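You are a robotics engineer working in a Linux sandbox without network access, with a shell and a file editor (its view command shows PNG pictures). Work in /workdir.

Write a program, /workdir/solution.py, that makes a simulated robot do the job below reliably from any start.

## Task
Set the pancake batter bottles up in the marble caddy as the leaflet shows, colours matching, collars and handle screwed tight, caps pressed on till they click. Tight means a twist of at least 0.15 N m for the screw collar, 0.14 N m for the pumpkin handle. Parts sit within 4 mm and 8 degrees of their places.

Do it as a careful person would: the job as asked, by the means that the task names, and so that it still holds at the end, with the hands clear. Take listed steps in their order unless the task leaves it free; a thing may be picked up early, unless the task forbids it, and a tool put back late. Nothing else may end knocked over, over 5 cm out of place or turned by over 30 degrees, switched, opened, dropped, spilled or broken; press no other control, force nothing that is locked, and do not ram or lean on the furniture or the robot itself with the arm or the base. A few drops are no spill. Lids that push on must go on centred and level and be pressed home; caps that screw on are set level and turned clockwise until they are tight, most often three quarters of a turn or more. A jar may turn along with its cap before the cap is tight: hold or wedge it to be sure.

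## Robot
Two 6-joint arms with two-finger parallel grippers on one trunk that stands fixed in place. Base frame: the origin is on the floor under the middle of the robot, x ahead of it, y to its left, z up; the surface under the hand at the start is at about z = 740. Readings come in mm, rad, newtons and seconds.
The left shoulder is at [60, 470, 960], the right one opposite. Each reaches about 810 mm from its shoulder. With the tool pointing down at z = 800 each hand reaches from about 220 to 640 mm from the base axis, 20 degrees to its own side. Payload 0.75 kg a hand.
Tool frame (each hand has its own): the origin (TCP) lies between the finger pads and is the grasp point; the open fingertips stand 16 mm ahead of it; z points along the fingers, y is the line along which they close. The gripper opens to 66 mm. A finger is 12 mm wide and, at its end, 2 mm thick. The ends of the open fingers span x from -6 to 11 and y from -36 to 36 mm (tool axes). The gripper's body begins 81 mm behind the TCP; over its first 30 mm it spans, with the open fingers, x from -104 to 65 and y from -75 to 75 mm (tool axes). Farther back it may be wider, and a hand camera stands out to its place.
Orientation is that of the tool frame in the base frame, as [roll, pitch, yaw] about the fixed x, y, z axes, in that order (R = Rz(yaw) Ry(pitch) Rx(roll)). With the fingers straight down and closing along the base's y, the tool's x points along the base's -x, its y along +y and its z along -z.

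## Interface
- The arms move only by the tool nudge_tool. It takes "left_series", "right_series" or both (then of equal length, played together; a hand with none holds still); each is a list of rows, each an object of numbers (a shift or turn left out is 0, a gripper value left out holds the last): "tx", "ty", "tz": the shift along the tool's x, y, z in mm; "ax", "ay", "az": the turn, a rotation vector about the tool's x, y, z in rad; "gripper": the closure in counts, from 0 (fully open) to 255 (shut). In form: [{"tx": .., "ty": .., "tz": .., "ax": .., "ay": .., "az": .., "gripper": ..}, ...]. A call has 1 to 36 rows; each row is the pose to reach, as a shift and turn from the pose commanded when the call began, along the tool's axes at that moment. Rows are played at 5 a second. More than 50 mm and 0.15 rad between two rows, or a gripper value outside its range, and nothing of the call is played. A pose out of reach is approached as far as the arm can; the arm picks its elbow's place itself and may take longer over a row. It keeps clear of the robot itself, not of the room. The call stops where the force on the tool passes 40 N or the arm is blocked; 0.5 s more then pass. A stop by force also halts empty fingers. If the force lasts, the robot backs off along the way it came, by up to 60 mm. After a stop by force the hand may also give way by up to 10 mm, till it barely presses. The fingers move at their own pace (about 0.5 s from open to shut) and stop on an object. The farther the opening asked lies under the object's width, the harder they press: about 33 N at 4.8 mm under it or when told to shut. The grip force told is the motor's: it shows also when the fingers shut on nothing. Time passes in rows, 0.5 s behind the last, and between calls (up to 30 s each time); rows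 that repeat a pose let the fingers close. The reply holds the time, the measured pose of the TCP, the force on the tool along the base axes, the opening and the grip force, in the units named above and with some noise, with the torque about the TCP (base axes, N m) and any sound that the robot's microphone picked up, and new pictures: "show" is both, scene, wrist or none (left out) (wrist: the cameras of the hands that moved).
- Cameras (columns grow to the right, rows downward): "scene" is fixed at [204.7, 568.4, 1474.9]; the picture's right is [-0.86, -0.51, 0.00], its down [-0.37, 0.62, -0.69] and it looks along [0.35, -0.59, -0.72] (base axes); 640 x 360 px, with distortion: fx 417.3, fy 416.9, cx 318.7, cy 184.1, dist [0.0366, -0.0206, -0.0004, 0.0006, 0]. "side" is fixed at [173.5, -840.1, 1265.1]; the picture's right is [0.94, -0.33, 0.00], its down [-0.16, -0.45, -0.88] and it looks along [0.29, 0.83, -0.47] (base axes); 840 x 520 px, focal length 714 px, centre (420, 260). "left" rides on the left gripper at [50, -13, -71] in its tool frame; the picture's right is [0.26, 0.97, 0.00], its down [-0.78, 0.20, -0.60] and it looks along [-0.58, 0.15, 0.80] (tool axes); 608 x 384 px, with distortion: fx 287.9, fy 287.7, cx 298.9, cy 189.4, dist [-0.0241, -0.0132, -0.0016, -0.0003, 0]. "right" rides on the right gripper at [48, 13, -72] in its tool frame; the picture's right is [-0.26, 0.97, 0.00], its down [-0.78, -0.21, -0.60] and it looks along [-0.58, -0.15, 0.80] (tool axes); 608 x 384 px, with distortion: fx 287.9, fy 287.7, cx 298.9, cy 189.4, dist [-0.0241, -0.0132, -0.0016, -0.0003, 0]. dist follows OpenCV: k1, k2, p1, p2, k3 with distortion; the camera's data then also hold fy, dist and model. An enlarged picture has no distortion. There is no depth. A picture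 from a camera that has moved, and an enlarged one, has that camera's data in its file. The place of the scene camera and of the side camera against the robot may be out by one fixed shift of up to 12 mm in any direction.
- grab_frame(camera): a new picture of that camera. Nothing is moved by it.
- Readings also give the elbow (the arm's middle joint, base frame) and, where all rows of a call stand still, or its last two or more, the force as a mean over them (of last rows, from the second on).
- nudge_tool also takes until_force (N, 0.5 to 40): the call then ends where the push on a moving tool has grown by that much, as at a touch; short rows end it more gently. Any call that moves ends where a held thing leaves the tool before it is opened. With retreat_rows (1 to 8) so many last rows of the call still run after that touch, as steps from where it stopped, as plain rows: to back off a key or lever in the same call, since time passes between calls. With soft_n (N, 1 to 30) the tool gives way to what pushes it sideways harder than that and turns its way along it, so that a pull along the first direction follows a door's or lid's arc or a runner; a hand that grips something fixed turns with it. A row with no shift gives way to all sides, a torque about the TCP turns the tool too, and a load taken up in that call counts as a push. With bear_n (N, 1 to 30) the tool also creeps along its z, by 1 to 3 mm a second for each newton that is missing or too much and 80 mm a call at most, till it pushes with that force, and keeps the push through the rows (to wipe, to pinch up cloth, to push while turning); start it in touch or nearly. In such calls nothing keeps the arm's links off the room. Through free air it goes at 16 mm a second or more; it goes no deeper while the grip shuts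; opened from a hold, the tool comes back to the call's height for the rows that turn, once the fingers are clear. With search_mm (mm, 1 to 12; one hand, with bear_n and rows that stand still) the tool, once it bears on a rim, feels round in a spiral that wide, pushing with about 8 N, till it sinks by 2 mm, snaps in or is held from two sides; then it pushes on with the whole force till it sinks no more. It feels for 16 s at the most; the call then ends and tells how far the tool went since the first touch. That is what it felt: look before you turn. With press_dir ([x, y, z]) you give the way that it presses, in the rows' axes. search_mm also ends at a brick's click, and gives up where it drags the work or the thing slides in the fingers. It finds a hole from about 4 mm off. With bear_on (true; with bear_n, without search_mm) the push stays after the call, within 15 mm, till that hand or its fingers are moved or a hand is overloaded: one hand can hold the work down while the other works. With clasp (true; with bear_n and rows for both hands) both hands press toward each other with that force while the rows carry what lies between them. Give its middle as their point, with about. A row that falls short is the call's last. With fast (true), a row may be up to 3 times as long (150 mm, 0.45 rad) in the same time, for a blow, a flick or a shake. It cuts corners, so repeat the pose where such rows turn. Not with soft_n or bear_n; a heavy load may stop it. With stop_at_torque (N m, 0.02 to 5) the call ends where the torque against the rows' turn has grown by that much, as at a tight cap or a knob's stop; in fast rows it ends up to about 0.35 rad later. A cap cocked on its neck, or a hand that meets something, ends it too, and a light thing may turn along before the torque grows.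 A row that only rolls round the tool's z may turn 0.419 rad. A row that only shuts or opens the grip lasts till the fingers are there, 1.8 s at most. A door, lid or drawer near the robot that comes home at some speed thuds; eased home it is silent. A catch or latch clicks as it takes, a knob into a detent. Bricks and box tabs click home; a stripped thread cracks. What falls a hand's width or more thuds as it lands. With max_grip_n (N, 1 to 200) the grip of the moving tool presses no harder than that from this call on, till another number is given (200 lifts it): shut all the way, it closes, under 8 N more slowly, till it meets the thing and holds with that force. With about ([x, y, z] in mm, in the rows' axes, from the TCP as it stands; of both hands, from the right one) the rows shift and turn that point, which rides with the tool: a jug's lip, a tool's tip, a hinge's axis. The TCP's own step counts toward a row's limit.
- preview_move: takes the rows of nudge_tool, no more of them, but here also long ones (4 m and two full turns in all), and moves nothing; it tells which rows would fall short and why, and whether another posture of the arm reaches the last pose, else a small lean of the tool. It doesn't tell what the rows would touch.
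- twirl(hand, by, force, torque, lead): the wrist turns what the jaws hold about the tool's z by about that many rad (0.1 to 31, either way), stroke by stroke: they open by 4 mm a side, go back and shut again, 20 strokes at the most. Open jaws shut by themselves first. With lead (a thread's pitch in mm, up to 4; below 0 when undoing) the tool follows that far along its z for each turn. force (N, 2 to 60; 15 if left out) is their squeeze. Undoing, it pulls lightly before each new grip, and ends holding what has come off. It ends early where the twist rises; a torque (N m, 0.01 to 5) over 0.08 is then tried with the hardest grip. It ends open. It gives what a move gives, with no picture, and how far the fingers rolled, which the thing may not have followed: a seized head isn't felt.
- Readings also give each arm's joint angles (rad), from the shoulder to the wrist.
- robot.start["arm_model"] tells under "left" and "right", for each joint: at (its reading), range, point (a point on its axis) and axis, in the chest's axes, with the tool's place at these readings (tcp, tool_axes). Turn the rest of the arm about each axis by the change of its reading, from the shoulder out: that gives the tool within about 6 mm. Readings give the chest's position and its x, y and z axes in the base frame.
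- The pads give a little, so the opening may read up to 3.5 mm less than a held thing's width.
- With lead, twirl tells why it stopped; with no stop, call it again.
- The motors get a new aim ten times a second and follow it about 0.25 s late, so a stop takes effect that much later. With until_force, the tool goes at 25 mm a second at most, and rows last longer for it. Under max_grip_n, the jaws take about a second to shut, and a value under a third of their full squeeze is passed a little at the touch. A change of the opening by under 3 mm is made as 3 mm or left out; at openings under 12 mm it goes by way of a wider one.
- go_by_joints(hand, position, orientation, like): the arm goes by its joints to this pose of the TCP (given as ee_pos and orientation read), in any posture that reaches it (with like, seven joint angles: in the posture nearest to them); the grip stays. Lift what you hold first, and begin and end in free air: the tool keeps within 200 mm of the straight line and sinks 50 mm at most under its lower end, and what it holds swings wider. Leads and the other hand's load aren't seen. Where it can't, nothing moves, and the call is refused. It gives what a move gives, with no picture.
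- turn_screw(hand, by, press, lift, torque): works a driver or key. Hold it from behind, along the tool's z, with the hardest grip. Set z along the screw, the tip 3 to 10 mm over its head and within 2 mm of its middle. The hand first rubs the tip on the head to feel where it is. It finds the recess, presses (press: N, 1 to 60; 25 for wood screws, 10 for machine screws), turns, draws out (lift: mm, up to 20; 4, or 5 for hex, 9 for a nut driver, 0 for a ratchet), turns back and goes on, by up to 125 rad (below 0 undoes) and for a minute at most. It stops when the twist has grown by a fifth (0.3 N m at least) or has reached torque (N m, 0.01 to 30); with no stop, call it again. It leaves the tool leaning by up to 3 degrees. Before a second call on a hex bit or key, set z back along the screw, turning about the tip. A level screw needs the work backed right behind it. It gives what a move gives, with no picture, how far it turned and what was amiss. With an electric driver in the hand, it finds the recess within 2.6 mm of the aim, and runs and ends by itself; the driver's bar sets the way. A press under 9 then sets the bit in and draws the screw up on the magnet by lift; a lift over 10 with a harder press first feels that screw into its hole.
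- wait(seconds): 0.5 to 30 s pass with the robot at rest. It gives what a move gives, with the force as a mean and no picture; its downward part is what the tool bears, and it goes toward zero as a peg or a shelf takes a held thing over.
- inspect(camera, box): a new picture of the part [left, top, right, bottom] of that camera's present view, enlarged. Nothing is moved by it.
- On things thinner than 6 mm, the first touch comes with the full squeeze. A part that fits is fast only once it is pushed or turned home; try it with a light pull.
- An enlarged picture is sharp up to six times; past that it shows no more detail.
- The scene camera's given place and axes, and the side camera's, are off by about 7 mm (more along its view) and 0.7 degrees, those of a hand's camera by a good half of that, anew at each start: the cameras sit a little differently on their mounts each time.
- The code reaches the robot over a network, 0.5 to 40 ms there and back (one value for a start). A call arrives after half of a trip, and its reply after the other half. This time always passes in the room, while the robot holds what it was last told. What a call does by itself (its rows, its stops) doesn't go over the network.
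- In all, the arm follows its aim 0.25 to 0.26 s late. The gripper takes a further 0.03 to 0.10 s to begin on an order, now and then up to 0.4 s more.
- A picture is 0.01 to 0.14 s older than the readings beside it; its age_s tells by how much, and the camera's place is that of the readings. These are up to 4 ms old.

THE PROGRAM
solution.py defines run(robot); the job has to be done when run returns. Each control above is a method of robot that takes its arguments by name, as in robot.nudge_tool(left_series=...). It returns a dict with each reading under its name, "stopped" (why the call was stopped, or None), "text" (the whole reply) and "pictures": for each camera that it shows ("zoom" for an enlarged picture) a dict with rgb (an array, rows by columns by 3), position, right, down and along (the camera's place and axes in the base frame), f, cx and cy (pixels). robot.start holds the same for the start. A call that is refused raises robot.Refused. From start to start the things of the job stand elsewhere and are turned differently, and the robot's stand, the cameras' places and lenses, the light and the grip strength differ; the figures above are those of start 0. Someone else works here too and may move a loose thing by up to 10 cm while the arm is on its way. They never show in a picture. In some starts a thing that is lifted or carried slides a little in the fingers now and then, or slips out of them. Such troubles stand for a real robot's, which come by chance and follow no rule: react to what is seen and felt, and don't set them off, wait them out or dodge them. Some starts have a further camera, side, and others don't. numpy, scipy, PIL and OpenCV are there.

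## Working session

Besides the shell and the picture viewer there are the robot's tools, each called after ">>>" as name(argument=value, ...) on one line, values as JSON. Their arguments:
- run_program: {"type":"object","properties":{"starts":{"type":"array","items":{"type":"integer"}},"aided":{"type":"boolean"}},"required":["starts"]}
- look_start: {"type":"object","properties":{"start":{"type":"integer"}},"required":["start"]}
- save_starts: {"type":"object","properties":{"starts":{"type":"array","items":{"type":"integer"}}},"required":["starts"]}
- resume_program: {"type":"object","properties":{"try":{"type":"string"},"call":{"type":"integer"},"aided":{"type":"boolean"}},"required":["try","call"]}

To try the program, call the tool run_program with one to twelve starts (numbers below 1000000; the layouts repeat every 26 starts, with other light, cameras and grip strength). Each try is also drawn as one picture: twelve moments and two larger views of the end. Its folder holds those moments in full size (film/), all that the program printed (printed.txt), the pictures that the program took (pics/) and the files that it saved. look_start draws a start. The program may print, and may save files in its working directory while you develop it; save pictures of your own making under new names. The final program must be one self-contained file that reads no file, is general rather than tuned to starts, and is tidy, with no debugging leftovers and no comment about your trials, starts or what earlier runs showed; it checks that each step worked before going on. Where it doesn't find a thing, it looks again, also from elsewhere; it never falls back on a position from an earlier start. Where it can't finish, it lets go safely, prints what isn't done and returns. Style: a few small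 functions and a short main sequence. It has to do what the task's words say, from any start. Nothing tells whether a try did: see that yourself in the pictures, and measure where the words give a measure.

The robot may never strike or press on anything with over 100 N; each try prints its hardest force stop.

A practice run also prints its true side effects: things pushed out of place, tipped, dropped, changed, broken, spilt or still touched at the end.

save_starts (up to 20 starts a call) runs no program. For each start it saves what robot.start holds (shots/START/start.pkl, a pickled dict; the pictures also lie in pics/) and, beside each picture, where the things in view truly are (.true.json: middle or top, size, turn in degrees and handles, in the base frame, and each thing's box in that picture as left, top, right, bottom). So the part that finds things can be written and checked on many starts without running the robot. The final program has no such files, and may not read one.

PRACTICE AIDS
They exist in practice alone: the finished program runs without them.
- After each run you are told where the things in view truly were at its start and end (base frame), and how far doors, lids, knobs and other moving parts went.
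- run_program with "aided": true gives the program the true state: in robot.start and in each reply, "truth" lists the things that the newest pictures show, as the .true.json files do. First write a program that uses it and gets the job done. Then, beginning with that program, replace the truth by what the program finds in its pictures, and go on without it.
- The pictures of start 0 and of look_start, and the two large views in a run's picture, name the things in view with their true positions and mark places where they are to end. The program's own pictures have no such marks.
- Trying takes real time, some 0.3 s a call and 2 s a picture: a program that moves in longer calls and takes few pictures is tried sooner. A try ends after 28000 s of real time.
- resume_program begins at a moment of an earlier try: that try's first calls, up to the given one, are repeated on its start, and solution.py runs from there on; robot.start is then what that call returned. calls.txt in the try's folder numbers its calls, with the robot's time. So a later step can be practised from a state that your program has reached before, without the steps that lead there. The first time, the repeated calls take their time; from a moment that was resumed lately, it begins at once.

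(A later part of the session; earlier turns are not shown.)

```bash
cd /workdir; cat src/60_plan.py src/70_cell.py
```

```text
# ---------------------------------------------------------------- planning

HEADINGS = np.arange(0, 360, 5) * DEG
SLANTS = np.arange(-120, 151, 5) * DEG
HOVER = 45.0
TRUNK = np.array([(118.0, y, 70.0, 848.0) for y in range(-640, 641, 40)])

Transfer = namedtuple("Transfer", "merit ease arm slant heading end_heading")


def grasp(part, heading, slant):
    """The tool's pose in the axes of a part that it grips."""
    return shift(z=part.grip) @ turn(2, heading) @ turn(0, part.skew) @ pointing(0, slant) @ shift(x=-part.under, z=part.past - 16)


def hand_points(arm, width):
    """Points on the outside of a hand, in the tool's axes."""
    finger = [(x, width / 2 + y, 16 - 66 * t) for t in np.linspace(0, 1, 7) for x, y in
              ((8 + 23 * t, 0), (8 + 23 * t, 2 + 20 * t), (-3 - 22 * t, 2 + 20 * t))]
    finger += [(28, width / 2 + y, -68) for y in (0, 15, 30)]
    rail = [(x, y, z) for x, z in ((28, -81), (28, -103), (-28, -81)) for y in np.linspace(-75, 75, 11)]
    camera = [(x, y - 13 * arm.side, z) for x, z in ((40, -76), (54, -68), (63, -80), (52, -90)) for y in (-8, 0, 8)]
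    body = [(x, y, z) for x, z in ((-65, -81), (-104, -81), (-104, -135), (35, -130), (35, -170)) for y in (-22, 0, 22)]
    return np.array(finger + [(x, -y, z) for x, y, z in finger] + rail + camera + body)


def arm_points(arm, q):
    """Points on the outside of the hand and the forearm at these joint angles."""
    _, wrist, tool = (arm.stand @ link for link in links(arm.shoulder, np.array(q) + arm.zero))
    forearm = turned(*((35, z) for z in np.arange(20, -FOREARM, -40)), sides=4)
    return np.concatenate([carry(tool, hand_points(arm, OPEN)), carry(wrist, forearm)], -2).reshape(-1, 3)


def freedom(arm, tools):
    """How far the joints are from their limits at these poses; below 0 where they can't be reached."""
    q = arm.solve(tools)
    return np.nan_to_num(np.minimum(q - JOINT_LOW, JOINT_HIGH - q).min(-1), nan=-1.0)


def ease(arm, tools, width, blocks, rise=HOVER):
    """How comfortably the hand gets down to these poses: 1 is plenty of room, below 0 it may touch something."""
    room = np.minimum(freedom(arm, tools), freedom(arm, shift(z=rise) @ tools)) / 0.25
    able, hand = room > 0, hand_points(arm, width)
    points = carry(tools[able], hand)
    floor = np.where(hand[:, 2] > 0, 4 * (points[..., 2] - TABLE), points[..., 2] - TABLE)
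    room[able] = np.minimum(room[able], (np.minimum(clearance(points, blocks), floor.min(-1)) - 4) / 12)
    return np.where(able, np.minimum(room, 1 + room / 20), -9)


def grasp_ease(arm, part, pose, blocks, rise, failed):
    """The ease of each grasp, by slant and heading, on the part at this pose; those like a failed one come last."""
    tools = pose @ grasp(part, HEADINGS, SLANTS[:, None])
    rises = tools[..., 2, :3].T
    askew = 2 * np.abs(rises[1]) if lean(pose) > 0.5 else np.max([8 * np.abs(rises[1]), 2 * rises[0], 3 * rises[2] + 2.4], 0)
    table = np.minimum(ease(arm, tools, part.opening, blocks, rise), 1.2 - askew.T)
    for tool in failed:
        table = np.where(np.linalg.norm((tools - tool) * (1, 1, 1, 0.01), axis=(2, 3)) < 0.5, table.clip(None, 0.16), table)
    return table


def carry_ease(arm, tools, blocks):
    """The ease of these poses for the hand with what it holds."""
    room = clearance(carry(tools @ arm.grasp, arm.held.points[::5]), blocks) / 30
    return np.minimum(ease(arm, tools, arm.held.part.opening, blocks), room)


def best_transfer(thing, starts, ends):
    """The arm and grasp that serve best at both ends; starts and ends hold each arm's grasp_ease."""
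    found, headings = [], HEADINGS.reshape(4 if thing.kind == "bottle" else len(HEADINGS), -1)
    for arm in starts:
        start, end = (table[arm].reshape(len(SLANTS), *headings.shape) for table in (starts, ends))
        both = np.minimum(start.max(1), end.max(1))
        merit = 0.8 * both + 0.1 * (start.max(1) + end.max(1)) - 0.3 * np.abs(SLANTS[:, None] - 0.3) * (lean(thing.pose) < 0.5)
        i, j = np.unravel_index(merit.argmax(), both.shape)
        found.append(Transfer(merit[i, j], both[i, j], arm, SLANTS[i], *(headings[t[i, :, j].argmax(), j] for t in (start, end))))
    return max(found, key=lambda way: way.merit)


def best_stroke(tables):
    """The arm and slant with the widest free swing round a part, the heading at which a clockwise stroke begins, and its swing."""
    found = []
    for (arm, table), steps in itertools.product(tables.items(), range(2, 15)):
        least = np.min([np.roll(table, -i, axis=1) for i in range(steps + 1)], axis=0)
        score = np.minimum(least, 0.05) * 40 + np.minimum(least, 0.7) + 0.7 * np.log(steps) - 0.3 * np.abs(SLANTS[:, None])
        i, j = np.unravel_index(score.argmax(), score.shape)
        found.append((score[i, j], least[i, j], arm, SLANTS[i], HEADINGS[j] + HEADINGS[steps], HEADINGS[steps]))
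    _, least, *stroke = max(found, key=lambda each: each[0])
    if least < 0:
        raise Failed("no room to turn it")
    return stroke


def raised(arm, tool, height):
    """Joint angles for the pose lifted to this height, drawn in and turned where the arm could not reach it."""
    tool = shift(z=max(height - tool[2, 3], 0)) @ tool
    wrist = tool[:3, 3] - HAND_LENGTH * tool[:3, 2] - arm.shoulder
    excess = 1 - np.sqrt(595 ** 2 - wrist[2] ** 2) / np.hypot(*wrist[:2])
    return np.clip(arm.solve(shift(*(-max(excess, 0) * wrist[:2])) @ tool), JOINT_LOW - 0.1, JOINT_HIGH + 0.1)


def route(arm, goal, blocks):
    """Joint angles that take the hand, and what it holds, to the goal over whatever stands between."""
    points, droop = hand_points(arm, arm.width if arm.held else OPEN), 0
    if arm.held:
        load = carry(arm.grasp, arm.held.points[::5])
        points, droop = np.r_[points, load], np.r_[0 * points[:, 0], 0.2 * np.linalg.norm(load, axis=1) * (arm.held.kind == "handle")]
    start, best = arm.tool, (0, None, None)
    for height in np.arange(min(start[2, 3], goal[2, 3]), 1160, 15):
        first, last = raised(arm, start, height), raised(arm, goal, height)
        swept = carry(arm.forward(np.linspace(first, last, 30) + arm.zero), points)
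        swept[..., 2] -= droop
        gap = min(swept[..., 2].min() - TABLE, clearance(swept, blocks).min())
        if gap > best[0] + 1:
            best = gap, first, last
        if best[0] > 22:
            break
    _, first, last = best
    if first is None:
        raise Failed(f"no way there for the {arm.name} arm")
    return arm.line(start, arm.forward(first + arm.zero)) + arm.sweep(first, last) + arm.line(arm.forward(last + arm.zero), goal)


# ---------------------------------------------------------------- the work cell

# Survey poses of the left hand, mirrored for the right: x, y, z, then heading inward, tilt and roll in degrees.
SURVEY = [(270, 170, 1020, 25, -10, 0), (380, 140, 1000, 0, 5, 0), (440, 160, 930, 12, 35, 0), (480, 135, 920, 68, 38, 0),
          (490, 230, 960, 45, 15, 25), (560, 330, 960, 25, 15, -20), (600, 400, 915, 15, 5, 0), (560, 420, 970, -15, 10, 0),
          (420, 400, 940, 50, 30, 0), (290, 420, 1020, 5, -5, 0), (250, 300, 1000, 70, 0, 0), (300, 200, 925, 90, 0, 0),
          (290, 180, 925, -60, 0, 0), (350, 260, 930, 20, 15, -45), (330, 200, 1060, 40, 15, 30)]
SURVEY_SHIFTS = [(-20, 30, 10, -15, 0, 0), (0, 0, 0, 0, 0, 0), (20, 15, 20, 10, 5, 0)]
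PARK = (330, 400, 1000, 20, 10, 0)


def station(arm, x, y, z, heading, tilt, roll):
    return shift(x, arm.side * y, z) @ pointing(-arm.side * heading * DEG, tilt * DEG) @ turn(2, arm.side * roll * DEG)


class Cell:
    """The robot, and what it knows of the table."""

    def __init__(self, robot):
        self.robot, self.arms = robot, [Arm(robot, "left"), Arm(robot, "right")]
        self.caddy, self.clutter, self.watcher, self.surveys = Thing("caddy"), np.zeros((0, 4)), None, 0
        self.things = [self.caddy, *(Thing(kind, colour) for kind in ("bottle", "collar", "cap") for colour in COLOURS),
                       Thing("block"), Thing("handle"), *(Thing("nozzle") for _ in COLOURS)]

    def other(self, arm):
        return self.arms[arm is self.arms[0]]

    def besides(self, *things):
        return [thing for thing in self.things if thing not in things and thing.pose is not None]

    def blocks(self, *without):
        return np.r_[columns(self.besides(*without)), self.clutter, TRUNK]

    def stack(self, pose):
        """The parts that are set up at this place of the caddy."""
        return [t for t in self.things if t.seat is not None and np.hypot(*(t.pose - pose)[:2, 3]) < 15]

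    def eases(self, thing, part, pose, rise=HOVER):
        """Each arm's grasp_ease, with the far end of a lying thing counted as in the way."""
        own = columns([Thing(thing.kind, thing.colour, pose)])
        far = np.linalg.norm(own[:, :2] - (pose @ shift(z=part.grip))[:2, 3], axis=1) > 45
        blocks = np.r_[self.blocks(thing, *self.stack(pose)), own[far]]
        return {arm: grasp_ease(arm, part, pose, blocks, rise, thing.failed_grasps) for arm in self.arms}

    def go(self, arm, goal, width=None):
        """Moves through free air, well over the loose things too, as they may have been shifted."""
        loose = columns(t for t in self.besides(arm.held, self.caddy) if t.seat is None) + (0, 0, 100, -10)
        arm.follow(route(arm, goal, np.r_[self.blocks(arm.held), loose]), width)

    def park(self, arm):
        if np.linalg.norm((arm.tool - station(arm, *PARK))[:3, 3]) > 30:
            self.go(arm, station(arm, *PARK), OPEN)

    def survey(self):
        """Moves both hands through the survey poses, a little elsewhere each time, and gives the pictures from each."""
        views, self.surveys = [], self.surveys + 1
        for place in np.add(SURVEY, SURVEY_SHIFTS[self.surveys % len(SURVEY_SHIFTS)]):
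            while min(clearance(carry(station(arm, *place), hand_points(arm, OPEN)), self.blocks()) for arm in self.arms) < 30:
                place[2] += 10
            paths = [arm.sweep(arm.q, arm.solve(station(arm, *place))) for arm in self.arms]
            aims = [arm.aims(path + path[-1:] * (max(map(len, paths)) + 1 - len(path))) for arm, path in zip(self.arms, paths)]
            reply = self.robot.nudge_tool(**{arm.name + "_series": arm.rows(a) for arm, a in zip(self.arms, aims)}, show="wrist")
            for arm, path, a in zip(self.arms, paths, aims):
                arm.aim, travel = a[-1], path[-1] - arm.q
                arm.read(reply)
                arm.rest_aim(travel)
            views += [View(arm, reply["pictures"][arm.name], self.arms) for arm in self.arms]
        return views

    def level(self, views):
        """Corrects the arms' stand so that the things stand on a level table."""
        upright = [thing for thing in self.besides() if lean(thing.pose) < 0.1]
        feet, weight = np.array([thing.pose[:3, 3] for thing in upright]), np.ones(len(upright))
        rows = np.c_[feet[:, :2], weight]
        for _ in range(5):
            a, b, c = np.linalg.lstsq(rows * weight[:, None], feet[:, 2] * weight)[0]
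            weight = 1 / np.hypot(1, rows @ (a, b, c) - feet[:, 2])
        stand = shift(z=TABLE) @ as_pose(np.r_[0, 0, 0, -b, a, 0]) @ shift(z=-c)
        for arm in self.arms:
            arm.stand = stand
        for thing in self.besides():
            thing.pose = stand @ thing.pose
        for thing in upright:
            thing.pose = shift(*thing.pose[:2, 3], TABLE) @ turn(2, spin(thing.pose))
        for view in views:
            view.place()

    def locate(self, views, thorough):
        """Finds the things whose place is not known; if thorough, it goes near the small ones to be sure."""
        for kind, group in itertools.groupby([t for t in self.things if t.pose is None], lambda thing: thing.kind):
            shares, closely = votes(views, self.besides()), thorough and kind in ("nozzle", "collar", "cap")
            for thing in group:
                for thing.score, thing.pose in candidates(thing, views, shares, self.besides(), 5 if thorough else 2)[:5]:
                    if thing.score > 0.2 and persist(self, lambda _: self.examine(thing)) if closely else thing.score > SURE_SCORE:
                        break
                else:
                    thing.score, thing.pose = 0.0, None

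    def examine(self, thing):
        """Sees from close by, and from two sides, which way up a small thing has come to rest."""
        point, views = np.r_[carry(thing.pose, thing.pieces[0].middle[None])[0, :2], TABLE + 20], []
        arm, others = self.arms[int(point[1] < 0)], self.besides(thing)
        self.park(self.other(arm))
        for _ in range(2):
            self.watch(arm, point, [thing], views[-1].eye if views else point + UP)
            views.append(self.close_up(arm, point + 5 * UP, 100))
        self.park(arm)
        _, thing.pose = max(try_spot(thing, point[:2], views, others, 10), key=lambda pair: pair[0])
        if fit(thing, views, resting_doubt(thing, 3, 1), others) < SURE_SCORE:
            raise Failed(f"the {thing} is not where it seemed to be")
        thing.come_to_rest()

    def get_to_know(self):
        """Calibrates the arms, and finds the set and all else on the table."""
        views = self.survey()
        sightings = Sightings(views)
        calibrate(self.arms, sightings)
        self.locate(views, False)
        self.level(views)
        self.clutter = clutter(votes(views, self.besides()), sightings.points(), self.besides())
        if any(thing.pose is None for thing in self.things if thing.kind != "block"):
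            self.look_again()

    def look_again(self):
        """Looks over the table, and finds anew what is no longer at its place."""
        views = self.survey()
        for thing in self.besides():
            if thing.seat is None:
                near, missed = best_views(views, thing.pivot + 20 * UP, 12), (thing.pose[:3, 3] == thing.missed_at).all()
                score = fit(thing, near, resting_doubt(thing, 1.5, 0.5), self.besides(thing))
                if missed or score < max(0.7 * thing.score, SURE_SCORE):
                    thing.pose = None
            elif self.caddy.pose is not None:
                thing.pose = self.caddy.pose @ thing.seat
        self.locate(views, True)

    def close_up(self, arm, point, span):
        """An enlarged picture from the hand's camera, span high around the point."""
        reply, picture = self.robot.wait(seconds=0.5), self.robot.start["pictures"][arm.name]
        for each in self.arms:
            each.read(reply)
        size = np.array(picture["rgb"].shape[1::-1])
        seen = carry(np.linalg.inv(arm.tool @ arm.mount @ arm.eye), point[None])[0]
        half = size / 2 * np.clip(span * picture["f"] / seen[2] / size[1], 1 / 6, 1)
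        middle = np.clip(seen[:2] / seen[2] * picture["f"] + [picture["cx"], picture["cy"]], half, size - half)
        zoom = self.robot.inspect(camera=arm.name, box=np.r_[middle - half, middle + half].round().astype(int).tolist())
        return View(arm, zoom["pictures"]["zoom"], self.arms)

    def watch(self, arm, point, subjects, across):
        """Brings the idle hand's camera to a clear view of the subjects at the point, across the view from another eye."""
        self.watcher, worker = arm, self.other(arm)
        taken = cKDTree(np.concatenate([arm_points(worker, worker.q) + height * UP for height in (-40, 0, 35)]))
        gap = lambda q: taken.query(arm_points(arm, q))[0].min()
        heading, tilt, far = np.meshgrid(HEADINGS, np.arange(10, 60, 10) * DEG, (200, 250, 300))
        tools = pointing(heading.ravel(), tilt.ravel())
        ways = (tools @ arm.eye)[:, :3, :3] @ unit(np.array([0, -0.25, 1]))
        eyes = point - ways * far.ravel()[:, None]
        tools[:, :3, 3] += eyes - (tools @ arm.eye)[:, :3, 3]
        score = np.linalg.norm(np.cross(ways, unit(point - across)), axis=1) + 0.3 * np.hypot(*ways[:, :2].T) - far.ravel() / 1500
        score = np.where(ease(arm, tools, OPEN, self.blocks() + (0, 0, 10, 10), 0) > 0.4, score, -9)
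        for lowest in (point, point - 35 * UP):
            score += 0.45 * np.tanh(clearance(np.linspace(lowest - 30 * ways, eyes, 30, axis=1), self.blocks(*subjects)) / 7)
        for tool in tools[np.argsort(-score)[:np.sum(score > -5)]]:
            if gap(arm.solve(tool)) > 50 and gap(arm.sweep(arm.solve(tool), arm.solve(station(arm, *PARK)))) > 45:
                for _ in range(2):
                    path = route(arm, tool, self.blocks())
                    if gap(path) > min(45, gap(arm.q) - 5):
                        return arm.follow(path, OPEN)
                    self.park(arm)
        raise Failed("no place to watch from")
```

```bash
cd /workdir; cat src/80_steps.py src/90_main.py
```

```text
# ---------------------------------------------------------------- taking and setting down

RELAY_SPOTS = [(x, y) for x in (340, 290, 390) for y in (50, -50, 0, 100, -100, 150, -150)]


def approach(cell, arm, thing, hold):
    """Looks at the thing from close by, and brings the open fingers round it."""
    cell.park(cell.other(arm))
    cell.go(arm, shift(z=30) @ thing.pose @ hold, OPEN)
    views = [cell.close_up(arm, thing.pivot - 10 * UP, 70)]
    known, score = thing.pose, fit(thing, views, resting_doubt(thing, 2.5, 0.5), cell.besides(thing))
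    if score < LEAST_SCORE:
        thing.pose, thing.missed_at = known, known[:3, 3]
        raise Failed(f"the {thing} is not where it was")
    goal = thing.pose @ hold
    arm.move(shift(z=15) @ goal, thing.part.opening)
    arm.settle(shift(z=15) @ goal, 1.5, 4)
    arm.move(goal, mm=5)
    arm.settle(goal, 1.0, 1.5)


def holds(arm, thing):
    return -5 < arm.width - thing.part.width < 3


def lift(arm, rise):
    arm.move(arm.forward(raised(arm, arm.tool, arm.tool[2, 3] + rise) + arm.zero), mm=10)


def pick(cell, arm, thing, hold):
    thing.failed_grasps.append(thing.pose @ hold)
    approach(cell, arm, thing, hold)
    arm.grip(0, 6)
    arm.grip(0)
    if not holds(arm, thing):
        raise Failed(f"the fingers missed the {thing}")
    thing.failed_grasps.clear()
    arm.held, arm.grasp, arm.clicked = thing, np.linalg.inv(arm.tool) @ thing.pose, False
    lift(arm, 25)


def let_go(arm, thing):
    """Opens the fingers and lifts them clear."""
    if arm.held:
        thing.pose, arm.held = arm.tool @ arm.grasp, None
    arm.grip(thing.part.opening)
    thing.part = PARTS[thing.kind]
    lift(arm, HOVER - 10)


def look_in_hand(cell, arm):
    """Finds how the held thing sits in the fingers."""
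    thing = arm.held
    thing.pose = arm.tool @ arm.grasp
    views = [cell.close_up(arm, thing.pivot - 10 * UP, 70)]
    thing.pose = arm.tool @ arm.grasp
    if thing.kind == "handle":
        swing(thing, views, arm.tool[:3, 1], cell.besides(thing))
    fit(thing, views, (1.5, 1.5, 2.5, 0.03, 0.03, 0), cell.besides(thing))
    arm.grasp = np.linalg.inv(arm.tool) @ thing.pose


def set_down(cell, arm, pose):
    """Sets the held thing on the table."""
    thing = arm.held
    cell.go(arm, shift(z=25) @ pose @ np.linalg.inv(arm.grasp))
    look_in_hand(cell, arm)
    goal = pose @ np.linalg.inv(arm.grasp)
    arm.settle(shift(z=10) @ goal, 2, 4)
    arm.move(shift(z=-4) @ goal, mm=3)
    let_go(arm, thing)
    thing.come_to_rest()


def end_pose(way, thing, place):
    """The thing's pose at the place, turned so that the hand comes from the side it should."""
    return place @ turn(2, way.end_heading - way.heading)


def free_poses(cell, thing, tilt):
    """Poses at this lean in which the thing can be put on the table, well clear of all else."""
    poses = np.array([pose for spot in RELAY_SPOTS for pose in resting_poses(thing, spot, [tilt], 45)])
    return poses[clearance(carry(poses, thing.points), cell.blocks(thing)) > 25]


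def landings(thing):
    """The leans at which to set the thing down: righted by up to a quarter turn, or else as it is."""
    tilt = round(lean(thing.pose) / DEG)
    return max(thing.part.rests[0], tilt - 90), tilt


def relay(cell, thing, ends):
    """Moves the thing to a spot from which a hand can bring it to its place, or at least right it. Any grip will do for this."""
    grips = [thing.part, *(thing.part._replace(**change) for change in SPARE_GRIPS.get(thing.kind, ()))]
    grips = {grip: cell.eases(thing, grip, thing.pose) for grip in grips}
    grip = max(grips, key=lambda grip: min(np.max(list(grips[grip].values())), 0.9) - abs(grip.grip - 100) / 500)
    for tilt in landings(thing):
        found = []
        for pose in free_poses(cell, thing, tilt):
            there = cell.eases(thing, grip, pose)
            first = best_transfer(thing, grips[grip], there)
            if first.ease > -0.15:
                second = best_transfer(thing, cell.eases(thing, thing.part, pose), ends)
                righting = max(table[np.abs(SLANTS) < 1].max() for table in there.values())
                found.append((first.merit + (second.merit + 2 if second.ease > 0.15 else righting), first, pose))
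        if found:
            _, way, pose = max(found, key=lambda each: each[0])
            thing.part = grip
            pick(cell, way.arm, thing, grasp(grip, way.heading, way.slant))
            return set_down(cell, way.arm, end_pose(way, thing, pose))
    raise Failed(f"no way to take up the {thing}")


def entry(cell, thing):
    """The shift from a thing's place to where it is carried first: over it, or for the handle beside a gap between the bottles."""
    gaps = [cell.caddy.pose[:2, :2] @ pocket * -2.3 for pocket in POCKETS.values()]
    return shift(*min(gaps, key=lambda gap: gap[0]) * (thing.kind == "handle"), thing.part.over - thing.part.loose + 17)


def fetch(cell, thing, place):
    """Takes the thing and holds it near its place; gives the arm, and the place turned to suit it."""
    part = thing.part
    ends, entries = (cell.eases(thing, part, pose, 10) for pose in (place, entry(cell, thing) @ place))
    for arm in cell.arms:
        ends[arm] = np.minimum(ends[arm], entries[arm])
        if thing.kind == "handle":
            drooped, from_own_side = np.roll(ends[arm], 1, axis=0), -1.5 * arm.side * np.sin(spin(place) + HEADINGS)
            ends[arm] = np.minimum(ends[arm], drooped).clip(None, from_own_side)
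    for _ in range(5):
        way = best_transfer(thing, cell.eases(thing, part, thing.pose), ends)
        if way.ease > 0.15:
            pick(cell, way.arm, thing, grasp(part, way.heading, way.slant))
            place = end_pose(way, thing, place)
            cell.go(way.arm, entry(cell, thing) @ place @ np.linalg.inv(way.arm.grasp))
            return way.arm, place
        relay(cell, thing, ends)
    raise Failed(f"no way to bring the {thing} to its place")


# ---------------------------------------------------------------- putting together

# Twists in N m: the one that ends a stroke, and the one, as read with the wrist's own friction, that shows a tight thread.
SNUG, TIGHT = 0.15, 0.27
PITCH, MOST_TURNS = 2.0, 8


def eye_of(arm):
    return (arm.tool @ arm.eye)[:3, 3]


def lip_of(thing, place):
    """The point at which the thing meets what it is to stand on."""
    return place[:3, 3] + (thing.part.lip - thing.part.loose) * UP


def watch(cell, arm, thing, place, across):
    """Brings the other hand's camera to bear on the place, across the view from this arm's camera."""
    cell.watch(cell.other(arm), lip_of(thing, place) + 5 * UP, [thing, cell.caddy, *cell.stack(place)], eye_of(across))


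def close_view(cell, arm, thing, place):
    """A close view of the thing over its place, tied to what it is to stand on."""
    base = [t for t in cell.stack(place) if t is not thing] or [cell.caddy, *(t for t in cell.besides(thing) if t.seat is not None)]
    tall = np.ptp(thing.points[:, 2])
    span = 90 + 0.7 * tall * (tall > 50)
    view = cell.close_up(arm, lip_of(thing, place) + (span / 2 - 45) * UP, span)
    register(view, joined(*base), cell.besides(*base))
    return view


def measure(cell, arm, thing, place, doubt):
    """Fits the thing, over its place, to views from two sides; gives the error found in the arm's own place."""
    views, drift = [close_view(cell, cell.other(arm), thing, place)], np.eye(4)
    if thing.kind == "handle":
        watch(cell, arm, thing, place, cell.other(arm))
        views.append(close_view(cell, cell.other(arm), thing, place))
    else:
        views.append(close_view(cell, arm, thing, place))
        drift = shift(*views[1].drift)
    if arm.held:
        thing.pose = drift @ arm.tool @ arm.grasp
        if thing.kind == "handle":
            swing(thing, views, arm.tool[:3, 1], cell.besides(thing))
    doubts = doubt * np.array([1, 1, 1.5, 0.02, 0.02, 0.02 * (thing.kind == "bottle")])
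    if fit(thing, views, doubts, cell.besides(thing)) < LEAST_SCORE:
        raise Failed(f"the {thing} is not to be seen")
    return drift


def align(cell, arm, place, doubt):
    """The tool's pose that has the held thing at its place, by what the cameras see."""
    arm.held.pose = arm.tool @ arm.grasp
    drift = measure(cell, arm, arm.held, place, doubt)
    arm.grasp = np.linalg.inv(drift @ arm.tool) @ arm.held.pose
    return np.linalg.inv(drift) @ place @ np.linalg.inv(arm.grasp)


def lower(arm, step):
    arm.play(arm.aims([arm.q + share * step for share in np.minimum(np.arange(1, 9) / 6, 1)]))


def dip(arm, goal, depth):
    """Lines the tip up by the wrist, then swings it by the shoulder alone through the goal and this much deeper."""
    arc = arm.slopes()[0][:, 1]
    for _ in range(6):
        across = (arm.miss(goal) - arc / arc[2] * arm.miss(goal)[2])[:2]
        if np.hypot(*across) > 0.5:
            arm.follow([arm.q + arm.shifted(across, WRIST)])
    lower(arm, np.eye(6)[1] * (arm.miss(goal)[2] - depth) / arc[2])


def stir(arm):
    """Leads the tip round a widening spiral and back, so that it finds its way on."""
    angles = np.arange(1, 33) * np.pi / 4
    radii = np.minimum(angles / 3, 20 * (angles[-1] - angles) / np.pi).clip(0, 6)
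    arm.play([arm.aim + arm.shifted((r * np.cos(a), r * np.sin(a)), WRIST) for r, a in zip(radii, angles)])


def lead_in(cell, arm, place):
    """Sees how the handle hangs, and leads it in between the bottles; gives its place, turned to suit the arm."""
    thing, outside, turns = arm.held, entry(cell, arm.held), np.arange(-90, 91, 5) * DEG
    watch(cell, arm, thing, outside @ place, arm)
    align(cell, arm, outside @ place, 2.5)
    cell.park(cell.other(arm))
    tools = place @ turn(2, turns) @ np.linalg.inv(arm.grasp)
    room = np.min([ease(arm, at @ tools, thing.part.opening, cell.blocks(thing), 35) for at in (outside, shift())], 0)
    best = np.argmax(np.minimum(room, 0.5) - 0.3 * np.abs(turns))
    if room[best] < 0:
        raise Failed(f"the {thing} has swung too far in the fingers")
    arm.move(outside @ tools[best])
    arm.move(shift(z=outside[2, 3]) @ tools[best], mm=10)
    return place @ turn(2, turns[best])


def seat(cell, arm, place):
    """Lowers the held thing into or onto its place."""
    thing, part = arm.held, arm.held.part
    at = lambda height: shift(z=height - part.loose) @ goal
    watch(cell, arm, thing, place, arm)
    goal = align(cell, arm, place, 2.5)
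    arm.settle(at(part.over + 10), 2, 4)
    for attempt in range(15):
        arm.settle(at(part.lip + 6), 1.5)
        if thing.kind == "bottle" or attempt and thing.kind != "handle":
            watch(cell, arm, thing, place, cell.other(arm))
        goal = align(cell, arm, place, 1.0)
        arm.settle(at(part.lip + 6), 2.5, 2.5)
        dip(arm, at(part.lip), 9 if thing.kind == "handle" else 11)
        if arm.miss(at(part.lip - 7))[2] < 0 and thing.kind != "handle":
            stir(arm)
        align(cell, arm, place, 1.5)
        off = (thing.pose - place)[:3, 3]
        if off[2] < part.lip - part.loose - 4.5 and np.hypot(*off[:2]) < 4:
            if thing.kind == "bottle":
                lower(arm, arm.shifted((0, 0, arm.miss(at(part.loose - 2))[2]), [1, *WRIST]))
            return
    arm.move(at(part.over + 15))
    raise Failed(f"the {thing} does not go on")


def press(arm):
    """Pushes the held cap down, ever harder, till it clicks; takes a new grip if it slides in the fingers."""
    q, tool = arm.q, arm.tool
    for _ in range(3):
        for force in np.arange(8, 40, 3):
            if arm.clicked or arm.force[2] > 26:
                break
            aim = q - arm.sag(q) + arm.strain(q, force) + np.sign(arm.strain(q, 1)) * arm.slack(q) * [0, 1, 1, 0, 0, 0]
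            arm.play([*np.linspace(arm.aim, aim, 3 if force > 8 else 5)[1:], aim, aim])
        arm.relax()
        if arm.clicked:
            return
        arm.grip(arm.held.part.opening)
        arm.settle(tool, 1.0, 1.0)
        arm.grip(0)
    print(f"The {arm.held} was not heard to click.")


def screw(cell, thing):
    """Turns the thing clockwise, stroke by stroke, till it stops a stroke and then stands a twist well over the one asked for."""
    part, at = thing.part, 0.0
    midway = shift(z=(part.home - thing.seat[2, 3]) / 2) @ thing.pose
    arm, slant, heading, reach = best_stroke(cell.eases(thing, part, midway, 35))
    hold = grasp(part, heading, slant)
    approach(cell, arm, thing, hold)
    foot = shift(*thing.pivot[:2], thing.pose[2, 3] - thing.seat[2, 3]) @ turn(2, spin(thing.pose))

    def arc(start, end):
        angles = np.linspace(start, end, int(abs(end - start) / 0.12) + 2)[1:]
        return list(arm.solve(foot @ shift(z=thing.seat[2, 3]) @ turn(2, -angles) @ hold))

    def stroke(start, end, **guard):
        nonlocal at
        path = arc(start, end)
        stopped = arm.play([arm.aim] + arm.aims(path + path[-1:] * 2), 0, **guard)
        if not holds(arm, thing):
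            raise Failed(f"the fingers lost the {thing}")
        at = -spin(np.linalg.inv(foot) @ arm.tool @ np.linalg.inv(hold))
        return stopped

    for _ in range(int(MOST_TURNS * 2 * np.pi / reach)):
        stopped = stroke(0, reach, stop_at_torque=SNUG)
        thing.seat[2, 3] = max(thing.seat[2, 3] - max(at, 0) / (2 * np.pi) * PITCH, part.home)
        arm.follow(arc(at, 0), part.width + 9)
        if stopped:
            for angle in np.arange(0, min(reach, 24 * DEG), 3 * DEG):
                stroke(angle, angle + 3 * DEG)
                if arm.torque[2] > TIGHT:
                    let_go(arm, thing)
                    return arm
            arm.follow(arc(at, 0), part.width + 9)
    raise Failed(f"the {thing} does not get tight")


def check(cell, arm, thing, place, height):
    """Makes sure by the cameras that the thing sits at its place, at this height."""
    thing.pose = wanted = shift(z=height - thing.part.loose) @ place
    measure(cell, arm, thing, place, 1.5)
    off = np.linalg.inv(wanted) @ thing.pose
    if np.hypot(*off[:2, 3]) > 4 or abs(off[2, 3]) > 2.5 or lean(off) > 6 * DEG:
        raise Failed(f"the {thing} does not sit right")
    thing.pose = wanted
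    cell.park(cell.other(arm))


# ---------------------------------------------------------------- the job

STEPS = [*(("bottle", colour) for colour in COLOURS), *(("nozzle", colour) for colour in COLOURS),
         *(("collar", colour) for colour in COLOURS[::-1]), *(("cap", colour) for colour in COLOURS), ("handle", None)]


def set_up(cell, thing, colour):
    """Brings one part to the pocket of this colour, or to the middle, and fastens it."""
    for needed in (cell.caddy, thing):
        if needed.pose is None:
            raise Failed(f"the {needed} is not to be found")
    part = thing.part = PARTS[thing.kind]
    spot = POCKETS.get(colour, (0, 0))
    place = cell.caddy.pose @ shift(*spot, part.loose)
    if thing.seat is None:
        arm, place = fetch(cell, thing, place)
        if thing.kind == "handle":
            place = lead_in(cell, arm, place)
        seat(cell, arm, place)
        if thing.kind == "cap":
            press(arm)
        let_go(arm, thing)
        check(cell, arm, thing, place, part.home if thing.kind == "cap" else part.loose)
        thing.seat = np.linalg.inv(cell.caddy.pose) @ thing.pose
    if thing.kind in ("collar", "handle"):
        arm = screw(cell, thing)
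        watch(cell, arm, thing, place, arm)
        check(cell, arm, thing, place, part.home)
    thing.seat = shift(*spot, part.home)
    thing.pose = cell.caddy.pose @ thing.seat


def withdraw(cell):
    """Sets down what is still held, and parks the hands."""
    for arm in sorted(cell.arms, key=lambda arm: arm is not cell.watcher):
        if arm.held and holds(arm, arm.held):
            poses = (free_poses(cell, arm.held, landings(arm.held)[0])[:, None] @ turn(2, HEADINGS[::2])).reshape(-1, 4, 4)
            set_down(cell, arm, poses[carry_ease(arm, poses @ np.linalg.inv(arm.grasp), cell.blocks(arm.held)).argmax()])
        elif arm.held:
            arm.held.pose, arm.held = arm.tool @ arm.grasp, None
        arm.grip(OPEN)
        cell.park(arm)


def persist(cell, *steps):
    """Tries the steps in turn till one of them works, and tells whether one did."""
    for step in steps:
        try:
            step(cell)
            return True
        except (Failed, cell.robot.Refused, ValueError) as trouble:
            print(f"Trouble: {trouble}.")
    return False


def do_step(cell, kind, colour):
    fitting = [t for t in cell.things if t.kind == kind and t.colour in (colour, None) and t.seat is None]

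    def attempt(cell):
        set_up(cell, max(fitting, key=lambda thing: thing.score), colour)

    def start_anew(cell):
        withdraw(cell)
        cell.look_again()
        attempt(cell)

    return persist(cell, attempt, *[start_anew] * 5)


def run(robot):
    cell, to_do = Cell(robot), list(STEPS)
    if persist(cell, *[Cell.get_to_know] * 3):
        while to_do and do_step(cell, *to_do[0]):
            del to_do[0]
    if not persist(cell, *[withdraw] * 3):
        for arm in cell.arms:
            arm.grip(OPEN)
        print("The hands are not clear.")
    for kind, colour in to_do:
        print(f"Not done: the {colour or 'pumpkin'} {kind}.")
```

```bash
cd /workdir; cat tools/dev.py; ls runs/026_start56 | head -30; for s in 52 54 56 57 58 59 61 63; do echo $s; grep -c . runs/026_start$s/log.txt; done; grep -n -i "trouble" runs/026_start*/printed.txt
```

```text
# ================================================================ development wrappers (never in the final file)
import pickle, time, os, copy, sys, types, glob, traceback, functools
np.set_printoptions(precision=2, suppress=True, linewidth=190)
_m=sys.modules['devmod']=types.ModuleType('devmod')
for _c in(Cell,Arm,Thing,Piece,View,Part): _c.__module__='devmod'; setattr(_m,_c.__name__,_c)
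D6=np.array([1,1,1,57.3,57.3,57.3]); DEPTH=[0]; CELL_=[None]; SH=[0]; QUIET=[0]
def log(*a): print(' '*DEPTH[0],*a, file=open('log.txt','a'))
KIND={'batter bottle':'bottle','piping nozzle':'nozzle','screw collar':'collar','nozzle cap':'cap','pumpkin handle':'handle','marble caddy':'caddy'}
class Spy:
    def __init__(s,robot): s.r=robot; s.start=robot.start; s.Refused=robot.Refused; s.n=0; s.last=[]; s.t=0
    def __getattr__(s,k):
        if k.startswith('__'): raise AttributeError(k)
        f=getattr(s.r,k)
        def call(**kw):
            r=f(**kw); s.n+=1; s.t=r.get('time_s',s.t)
            if r.get('truth'): s.last=r['truth']
            snd=[l for l in r['text'].split('\n') if 'heard' in l.lower()]
            if 'out of reach' in r['text']: log('   ! reach',s.n,re.findall('out of reach.*',r['text'])[0][45:130])
            if r.get('stopped') or snd: log('   !',s.n,k,r.get('stopped'),snd)
            print(s.n,k,{a:(len(b) if a.endswith('series') else b) for a,b in kw.items()},'\n',r['text'],file=open('texts.txt','a'))
            return r
        return call
def dump(obj,path,cell):
    r=cell.robot; cell.robot=None
    for a in cell.arms: a.robot=None
    pickle.dump(obj,open(path,'wb')); cell.robot=r
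    for a in cell.arms: a.robot=r
def save(cell,name):
    r=cell.robot; st={k:v for k,v in r.start.items() if k in('pictures','arm_model')}; name=f'c{r.n:04}_{name}'
    dump((cell,st,r.n),name+'.pkl',cell); np.savetxt(name+'.key',np.r_[cell.arms[0].q,cell.arms[1].q]); log('== saved',name,'t',round(r.t),'cpu',round(time.process_time()))
def restore(robot,path):
    cell,st,n=pickle.load(open(path,'rb')); r=Spy(robot); r.start=st; r.n=n; cell.robot=r
    for a in cell.arms: a.robot=r
    for t in cell.things: t.pieces=pieces_of(t.kind,t.colour); t.part=PARTS[t.kind]
    CELL_[0]=cell; return cell
def resume(robot):
    q=np.concatenate([np.delete(np.array(robot.start[h+'_joint angles']),2)*[-s,1,1,-s,1,-s] for h,s in(('left',1),('right',-1))])
    only=open('/workdir/tmp/resume_from').read().split() if os.path.exists('/workdir/tmp/resume_from') else ['*']
    f=min(sorted(glob.glob(f'/workdir/runs/{only[0]}*.key'))[::-1],key=lambda f:np.abs(np.loadtxt(f)-q).max()); log('resuming',f,np.abs(np.loadtxt(f)-q).max())
    cell=restore(robot,f[:-3]+'pkl')
    for a in cell.arms: a.read(robot.start)
    return cell
def draw(view,things,others=(),gamma=0.8):
    im=(255*(view.rgb/255.)**gamma).astype(np.uint8)
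    for i,t in enumerate(things):
        p,n,_=outline(t,view,[o for o in (*things,*others) if o is not t])
        for u in view.project(p): cv2.circle(im,tuple((u*16).astype(int).tolist()),12,(255,0,0) if i==0 else (0,255,255),-1,cv2.LINE_AA,4)
    return im
def name_of(x):
    if isinstance(x,Arm): return x.name
    if isinstance(x,Transfer): return f'[{x.arm.name} ease {x.ease:.2f} slant {np.degrees(x.slant):.0f} h {np.degrees(x.heading):.0f}>{np.degrees(x.end_heading):.0f}]'
    if isinstance(x,(Thing,str,int)): return str(x)
    if isinstance(x,float): return f'{x:.2f}'
    if isinstance(x,np.ndarray) and x.shape==(4,4): return str(x[:3,3].round())
    return ''
def wrap(owner,name):
    def deco(g):
        f=globals()[name] if owner is None else getattr(owner,name)
        w=lambda *a,**k:g(f,*a,**k)
        globals().__setitem__(name,w) if owner is None else setattr(owner,name,w)
    return deco
def traced(name):
    def g(f,*a,**k):
        r=CELL_[0].robot; log(f'{name} #{r.n} t{r.t:.0f}',*[s for s in map(name_of,a) if s]); DEPTH[0]+=1
        try: return f(*a,**k)
        except Exception as e:
            if not hasattr(e,'told'): e.told=1; log('FAILED',repr(e))
            raise
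        finally: DEPTH[0]-=1
    return g
for _n in 'set_up pick relay set_down lead_in seat press screw check withdraw let_go'.split():
    if _n in globals(): wrap(None,_n)(traced(_n))
for _n in 'look_again examine'.split(): wrap(Cell,_n)(traced(_n))
@wrap(Cell,'__init__')
def _(f,s,robot): f(s,Spy(robot)); CELL_[0]=s
@wrap(Cell,'survey')
def _(f,s):
    v=f(s); dump((s,v),f'survey{s.robot.n:04}.dat',s); return v
@wrap(Cell,'get_to_know')
def _(f,s):
    f(s); log('zero',*[np.degrees(a.zero) for a in s.arms],'stand',as_step(s.arms[0].stand)*D6,'clutter',len(s.clutter))
    for t in s.besides(): log(t,t.pose[:3,3].round(),f'lean {np.degrees(lean(t.pose)):.0f} score {t.score:.2f}')
@wrap(Cell,'watch')
def _(f,s,arm,point,*a):
    f(s,arm,point,*a); d=eye_of(arm)-point; log(f'watch az {np.degrees(np.arctan2(d[1],d[0])):.0f} el {np.degrees(np.arcsin(unit(d)[2])):.0f} far {np.linalg.norm(d):.0f}')
@wrap(None,'candidates')
def _(f,t,*a):
    QUIET[0]+=1; r=f(t,*a); QUIET[0]-=1
    if DEPTH[0] or r[0][0]<SURE_SCORE: log('found',t,*[f'{p[:3,3].round()} l{lean(p)/DEG:.0f} {s:.2f}' for s,p in r[:3] if s])
    return r
@wrap(None,'try_spot')
def _(f,t,spot,views,others,count):
    if count<10: return f(t,spot,views,others,count)
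    QUIET[0]+=1; r=list(f(t,spot,views,others,count)); QUIET[0]-=1; r.sort(key=lambda p:-p[0]); t.pose=r[0][1]; c=CELL_[0]
    log('examined',t,[f'{s:.2f} l{lean(p)/DEG:.0f} h{np.degrees(np.arctan2(p[1,2],p[0,2])):.0f}' for s,p in r[:7]])
    tag=f'x{c.robot.n:04}_{t.kind}'; cv2.imwrite(tag+'.jpg',np.hstack([draw(v,[t],others) for v in views])[...,::-1],[1,92]); dump((views,t,spot,list(others)),tag+'.dat',c)
    return r
BASE=[]
@wrap(None,'register')
def _(f,v,t,o):
    QUIET[0]+=1; P=t.pose
    try: f(v,t,o)
    finally: QUIET[0]-=1; t.pose=P; BASE[:]=[t]; v.note=f'{v.arm.name[0]} {v.drift.round(1)} {agreement(t,[v],o)[0]:.2f} n{len(outline(t,v,o,3.0)[0])}'
@wrap(None,'fit')
def _(f,t,views,doubt,others=()):
    if QUIET[0]: return f(t,views,doubt,others)
    P,p=t.pose,t.pivot; r=f(t,views,doubt,others); SH[0]+=1; c=CELL_[0]; tag=f'v{c.robot.n:04}_{t.kind}'
    log('fit',t,f'{r:.2f} pivot',t.pivot-p,'turn',np.degrees(as_step(t.pose@np.linalg.inv(P))[3:]),*[getattr(v,'note','') for v in views if len(views)<4],tag if len(views)<4 else '')
    if len(views)<4:
        base=BASE if hasattr(views[0],'note') else []; rest=[o for o in others if not(base and np.hypot(*(o.pose-base[0].pose)[:2,3])<15)]
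        cv2.imwrite(tag+'.jpg',np.hstack([draw(v,[t,*base],rest) for v in views])[...,::-1],[1,92])
        dump((views,t,P,np.array(doubt),list(others),list(base)),tag+'.dat',c)
    return r
@wrap(None,'swing')
def _(f,t,v,axis,o):
    P=t.pose; f(t,v,axis,o); log('swing',round(np.degrees(as_step(t.pose@np.linalg.inv(P))[3:]@axis),1))
@wrap(None,'measure')
def _(f,cell,arms,t,place,*a):
    r=f(cell,arms,t,place,*a); d=t.pose@np.linalg.inv(place); log('  -> off',(t.pose-place)[:3,3],'tilt',np.degrees(as_step(d)[3:])); return r
@wrap(None,'best_stroke')
def _(f,*a):
    r=f(*a); log('stroke',r[0].name,np.degrees(r[1]).round(),np.degrees(r[2:])); return r
@wrap(None,'end_pose')
def _(f,way,*a): log('way',name_of(way)); return f(way,*a)
@wrap(Arm,'settle')
def _(f,s,goal,*a):
    n=s.robot.n; f(s,goal,*a); log('settle',s.robot.n-n,(s.tool-goal)[:3]@np.r_[s.tip,1],np.degrees(as_step(s.tool@np.linalg.inv(goal))[3:]).round(1))
@wrap(Arm,'play')
def _(f,s,aims,width=None,**k):
    r=f(s,aims,width,**k); who=sys._getframe(2).f_code.co_name
    if who in('lower','stir','press','stroke') or (who=='grip' and width==0): log(' ',who,(s.tool@np.r_[s.tip,1])[:3].round(1),'F',s.force,'T',s.torque,f'{s.torque@s.tool[:3,2]/s.tool[2,2]:.2f}','w',s.width,s.squeeze)
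    return r
@wrap(None,'do_step')
def _(f,cell,kind,colour):
    save(cell,f'{kind}_{colour}'); return f(cell,kind,colour)
if os.path.exists('/workdir/tmp/only'):
    STEPS=[s for s in STEPS if s[0] in open('/workdir/tmp/only').read().split()]
@wrap(None,'run')
def _(f,robot):
    try:
        if robot.start['time_s']>5: return go_on(resume(robot))
        f(robot)
    except Exception: log(traceback.format_exc()); print(traceback.format_exc()[-100:])
    finally: save(CELL_[0],'end')
def go_on(cell):
    for kind,colour in STEPS:
        spot=POCKETS.get(colour,(0,0))
        if not any(t.kind==kind and t.seat is not None and np.allclose(t.seat[:3,3],(*spot,t.part.home)) for t in cell.things) and not do_step(cell,kind,colour): break
    withdraw(cell)
c0015_bottle_purple.key
c0015_bottle_purple.pkl
c0074_bottle_green.key
c0074_bottle_green.pkl
c0120_bottle_orange.key
c0120_bottle_orange.pkl
c0168_nozzle_purple.key
c0168_nozzle_purple.pkl
c0213_nozzle_green.key
c0213_nozzle_green.pkl
c0258_nozzle_orange.key
c0258_nozzle_orange.pkl
c0307_collar_orange.key
c0307_collar_orange.pkl
c0431_collar_green.key
c0431_collar_green.pkl
c0526_collar_purple.key
c0526_collar_purple.pkl
c0754_cap_purple.key
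c0754_cap_purple.pkl
c0831_cap_green.key
c0831_cap_green.pkl
c0875_cap_orange.key
c0875_cap_orange.pkl
c0942_handle_None.key
c0942_handle_None.pkl
c1105_end.key
c1105_end.pkl
calls.txt
film
52
715
54
524
56
625
57
533
58
580
59
577
61
569
63
630
runs/026_start52/printed.txt:1:Trouble: the green bottle does not sit right.
runs/026_start56/printed.txt:1:Trouble: the purple cap is not where it was.
runs/026_start56/printed.txt:2:Trouble: the left arm was stopped: stopped in row 4 (left hand): the held thing left the tool; the commanded pose is now the measured one.
runs/026_start59/printed.txt:1:Trouble: the nozzle is not where it was.
```

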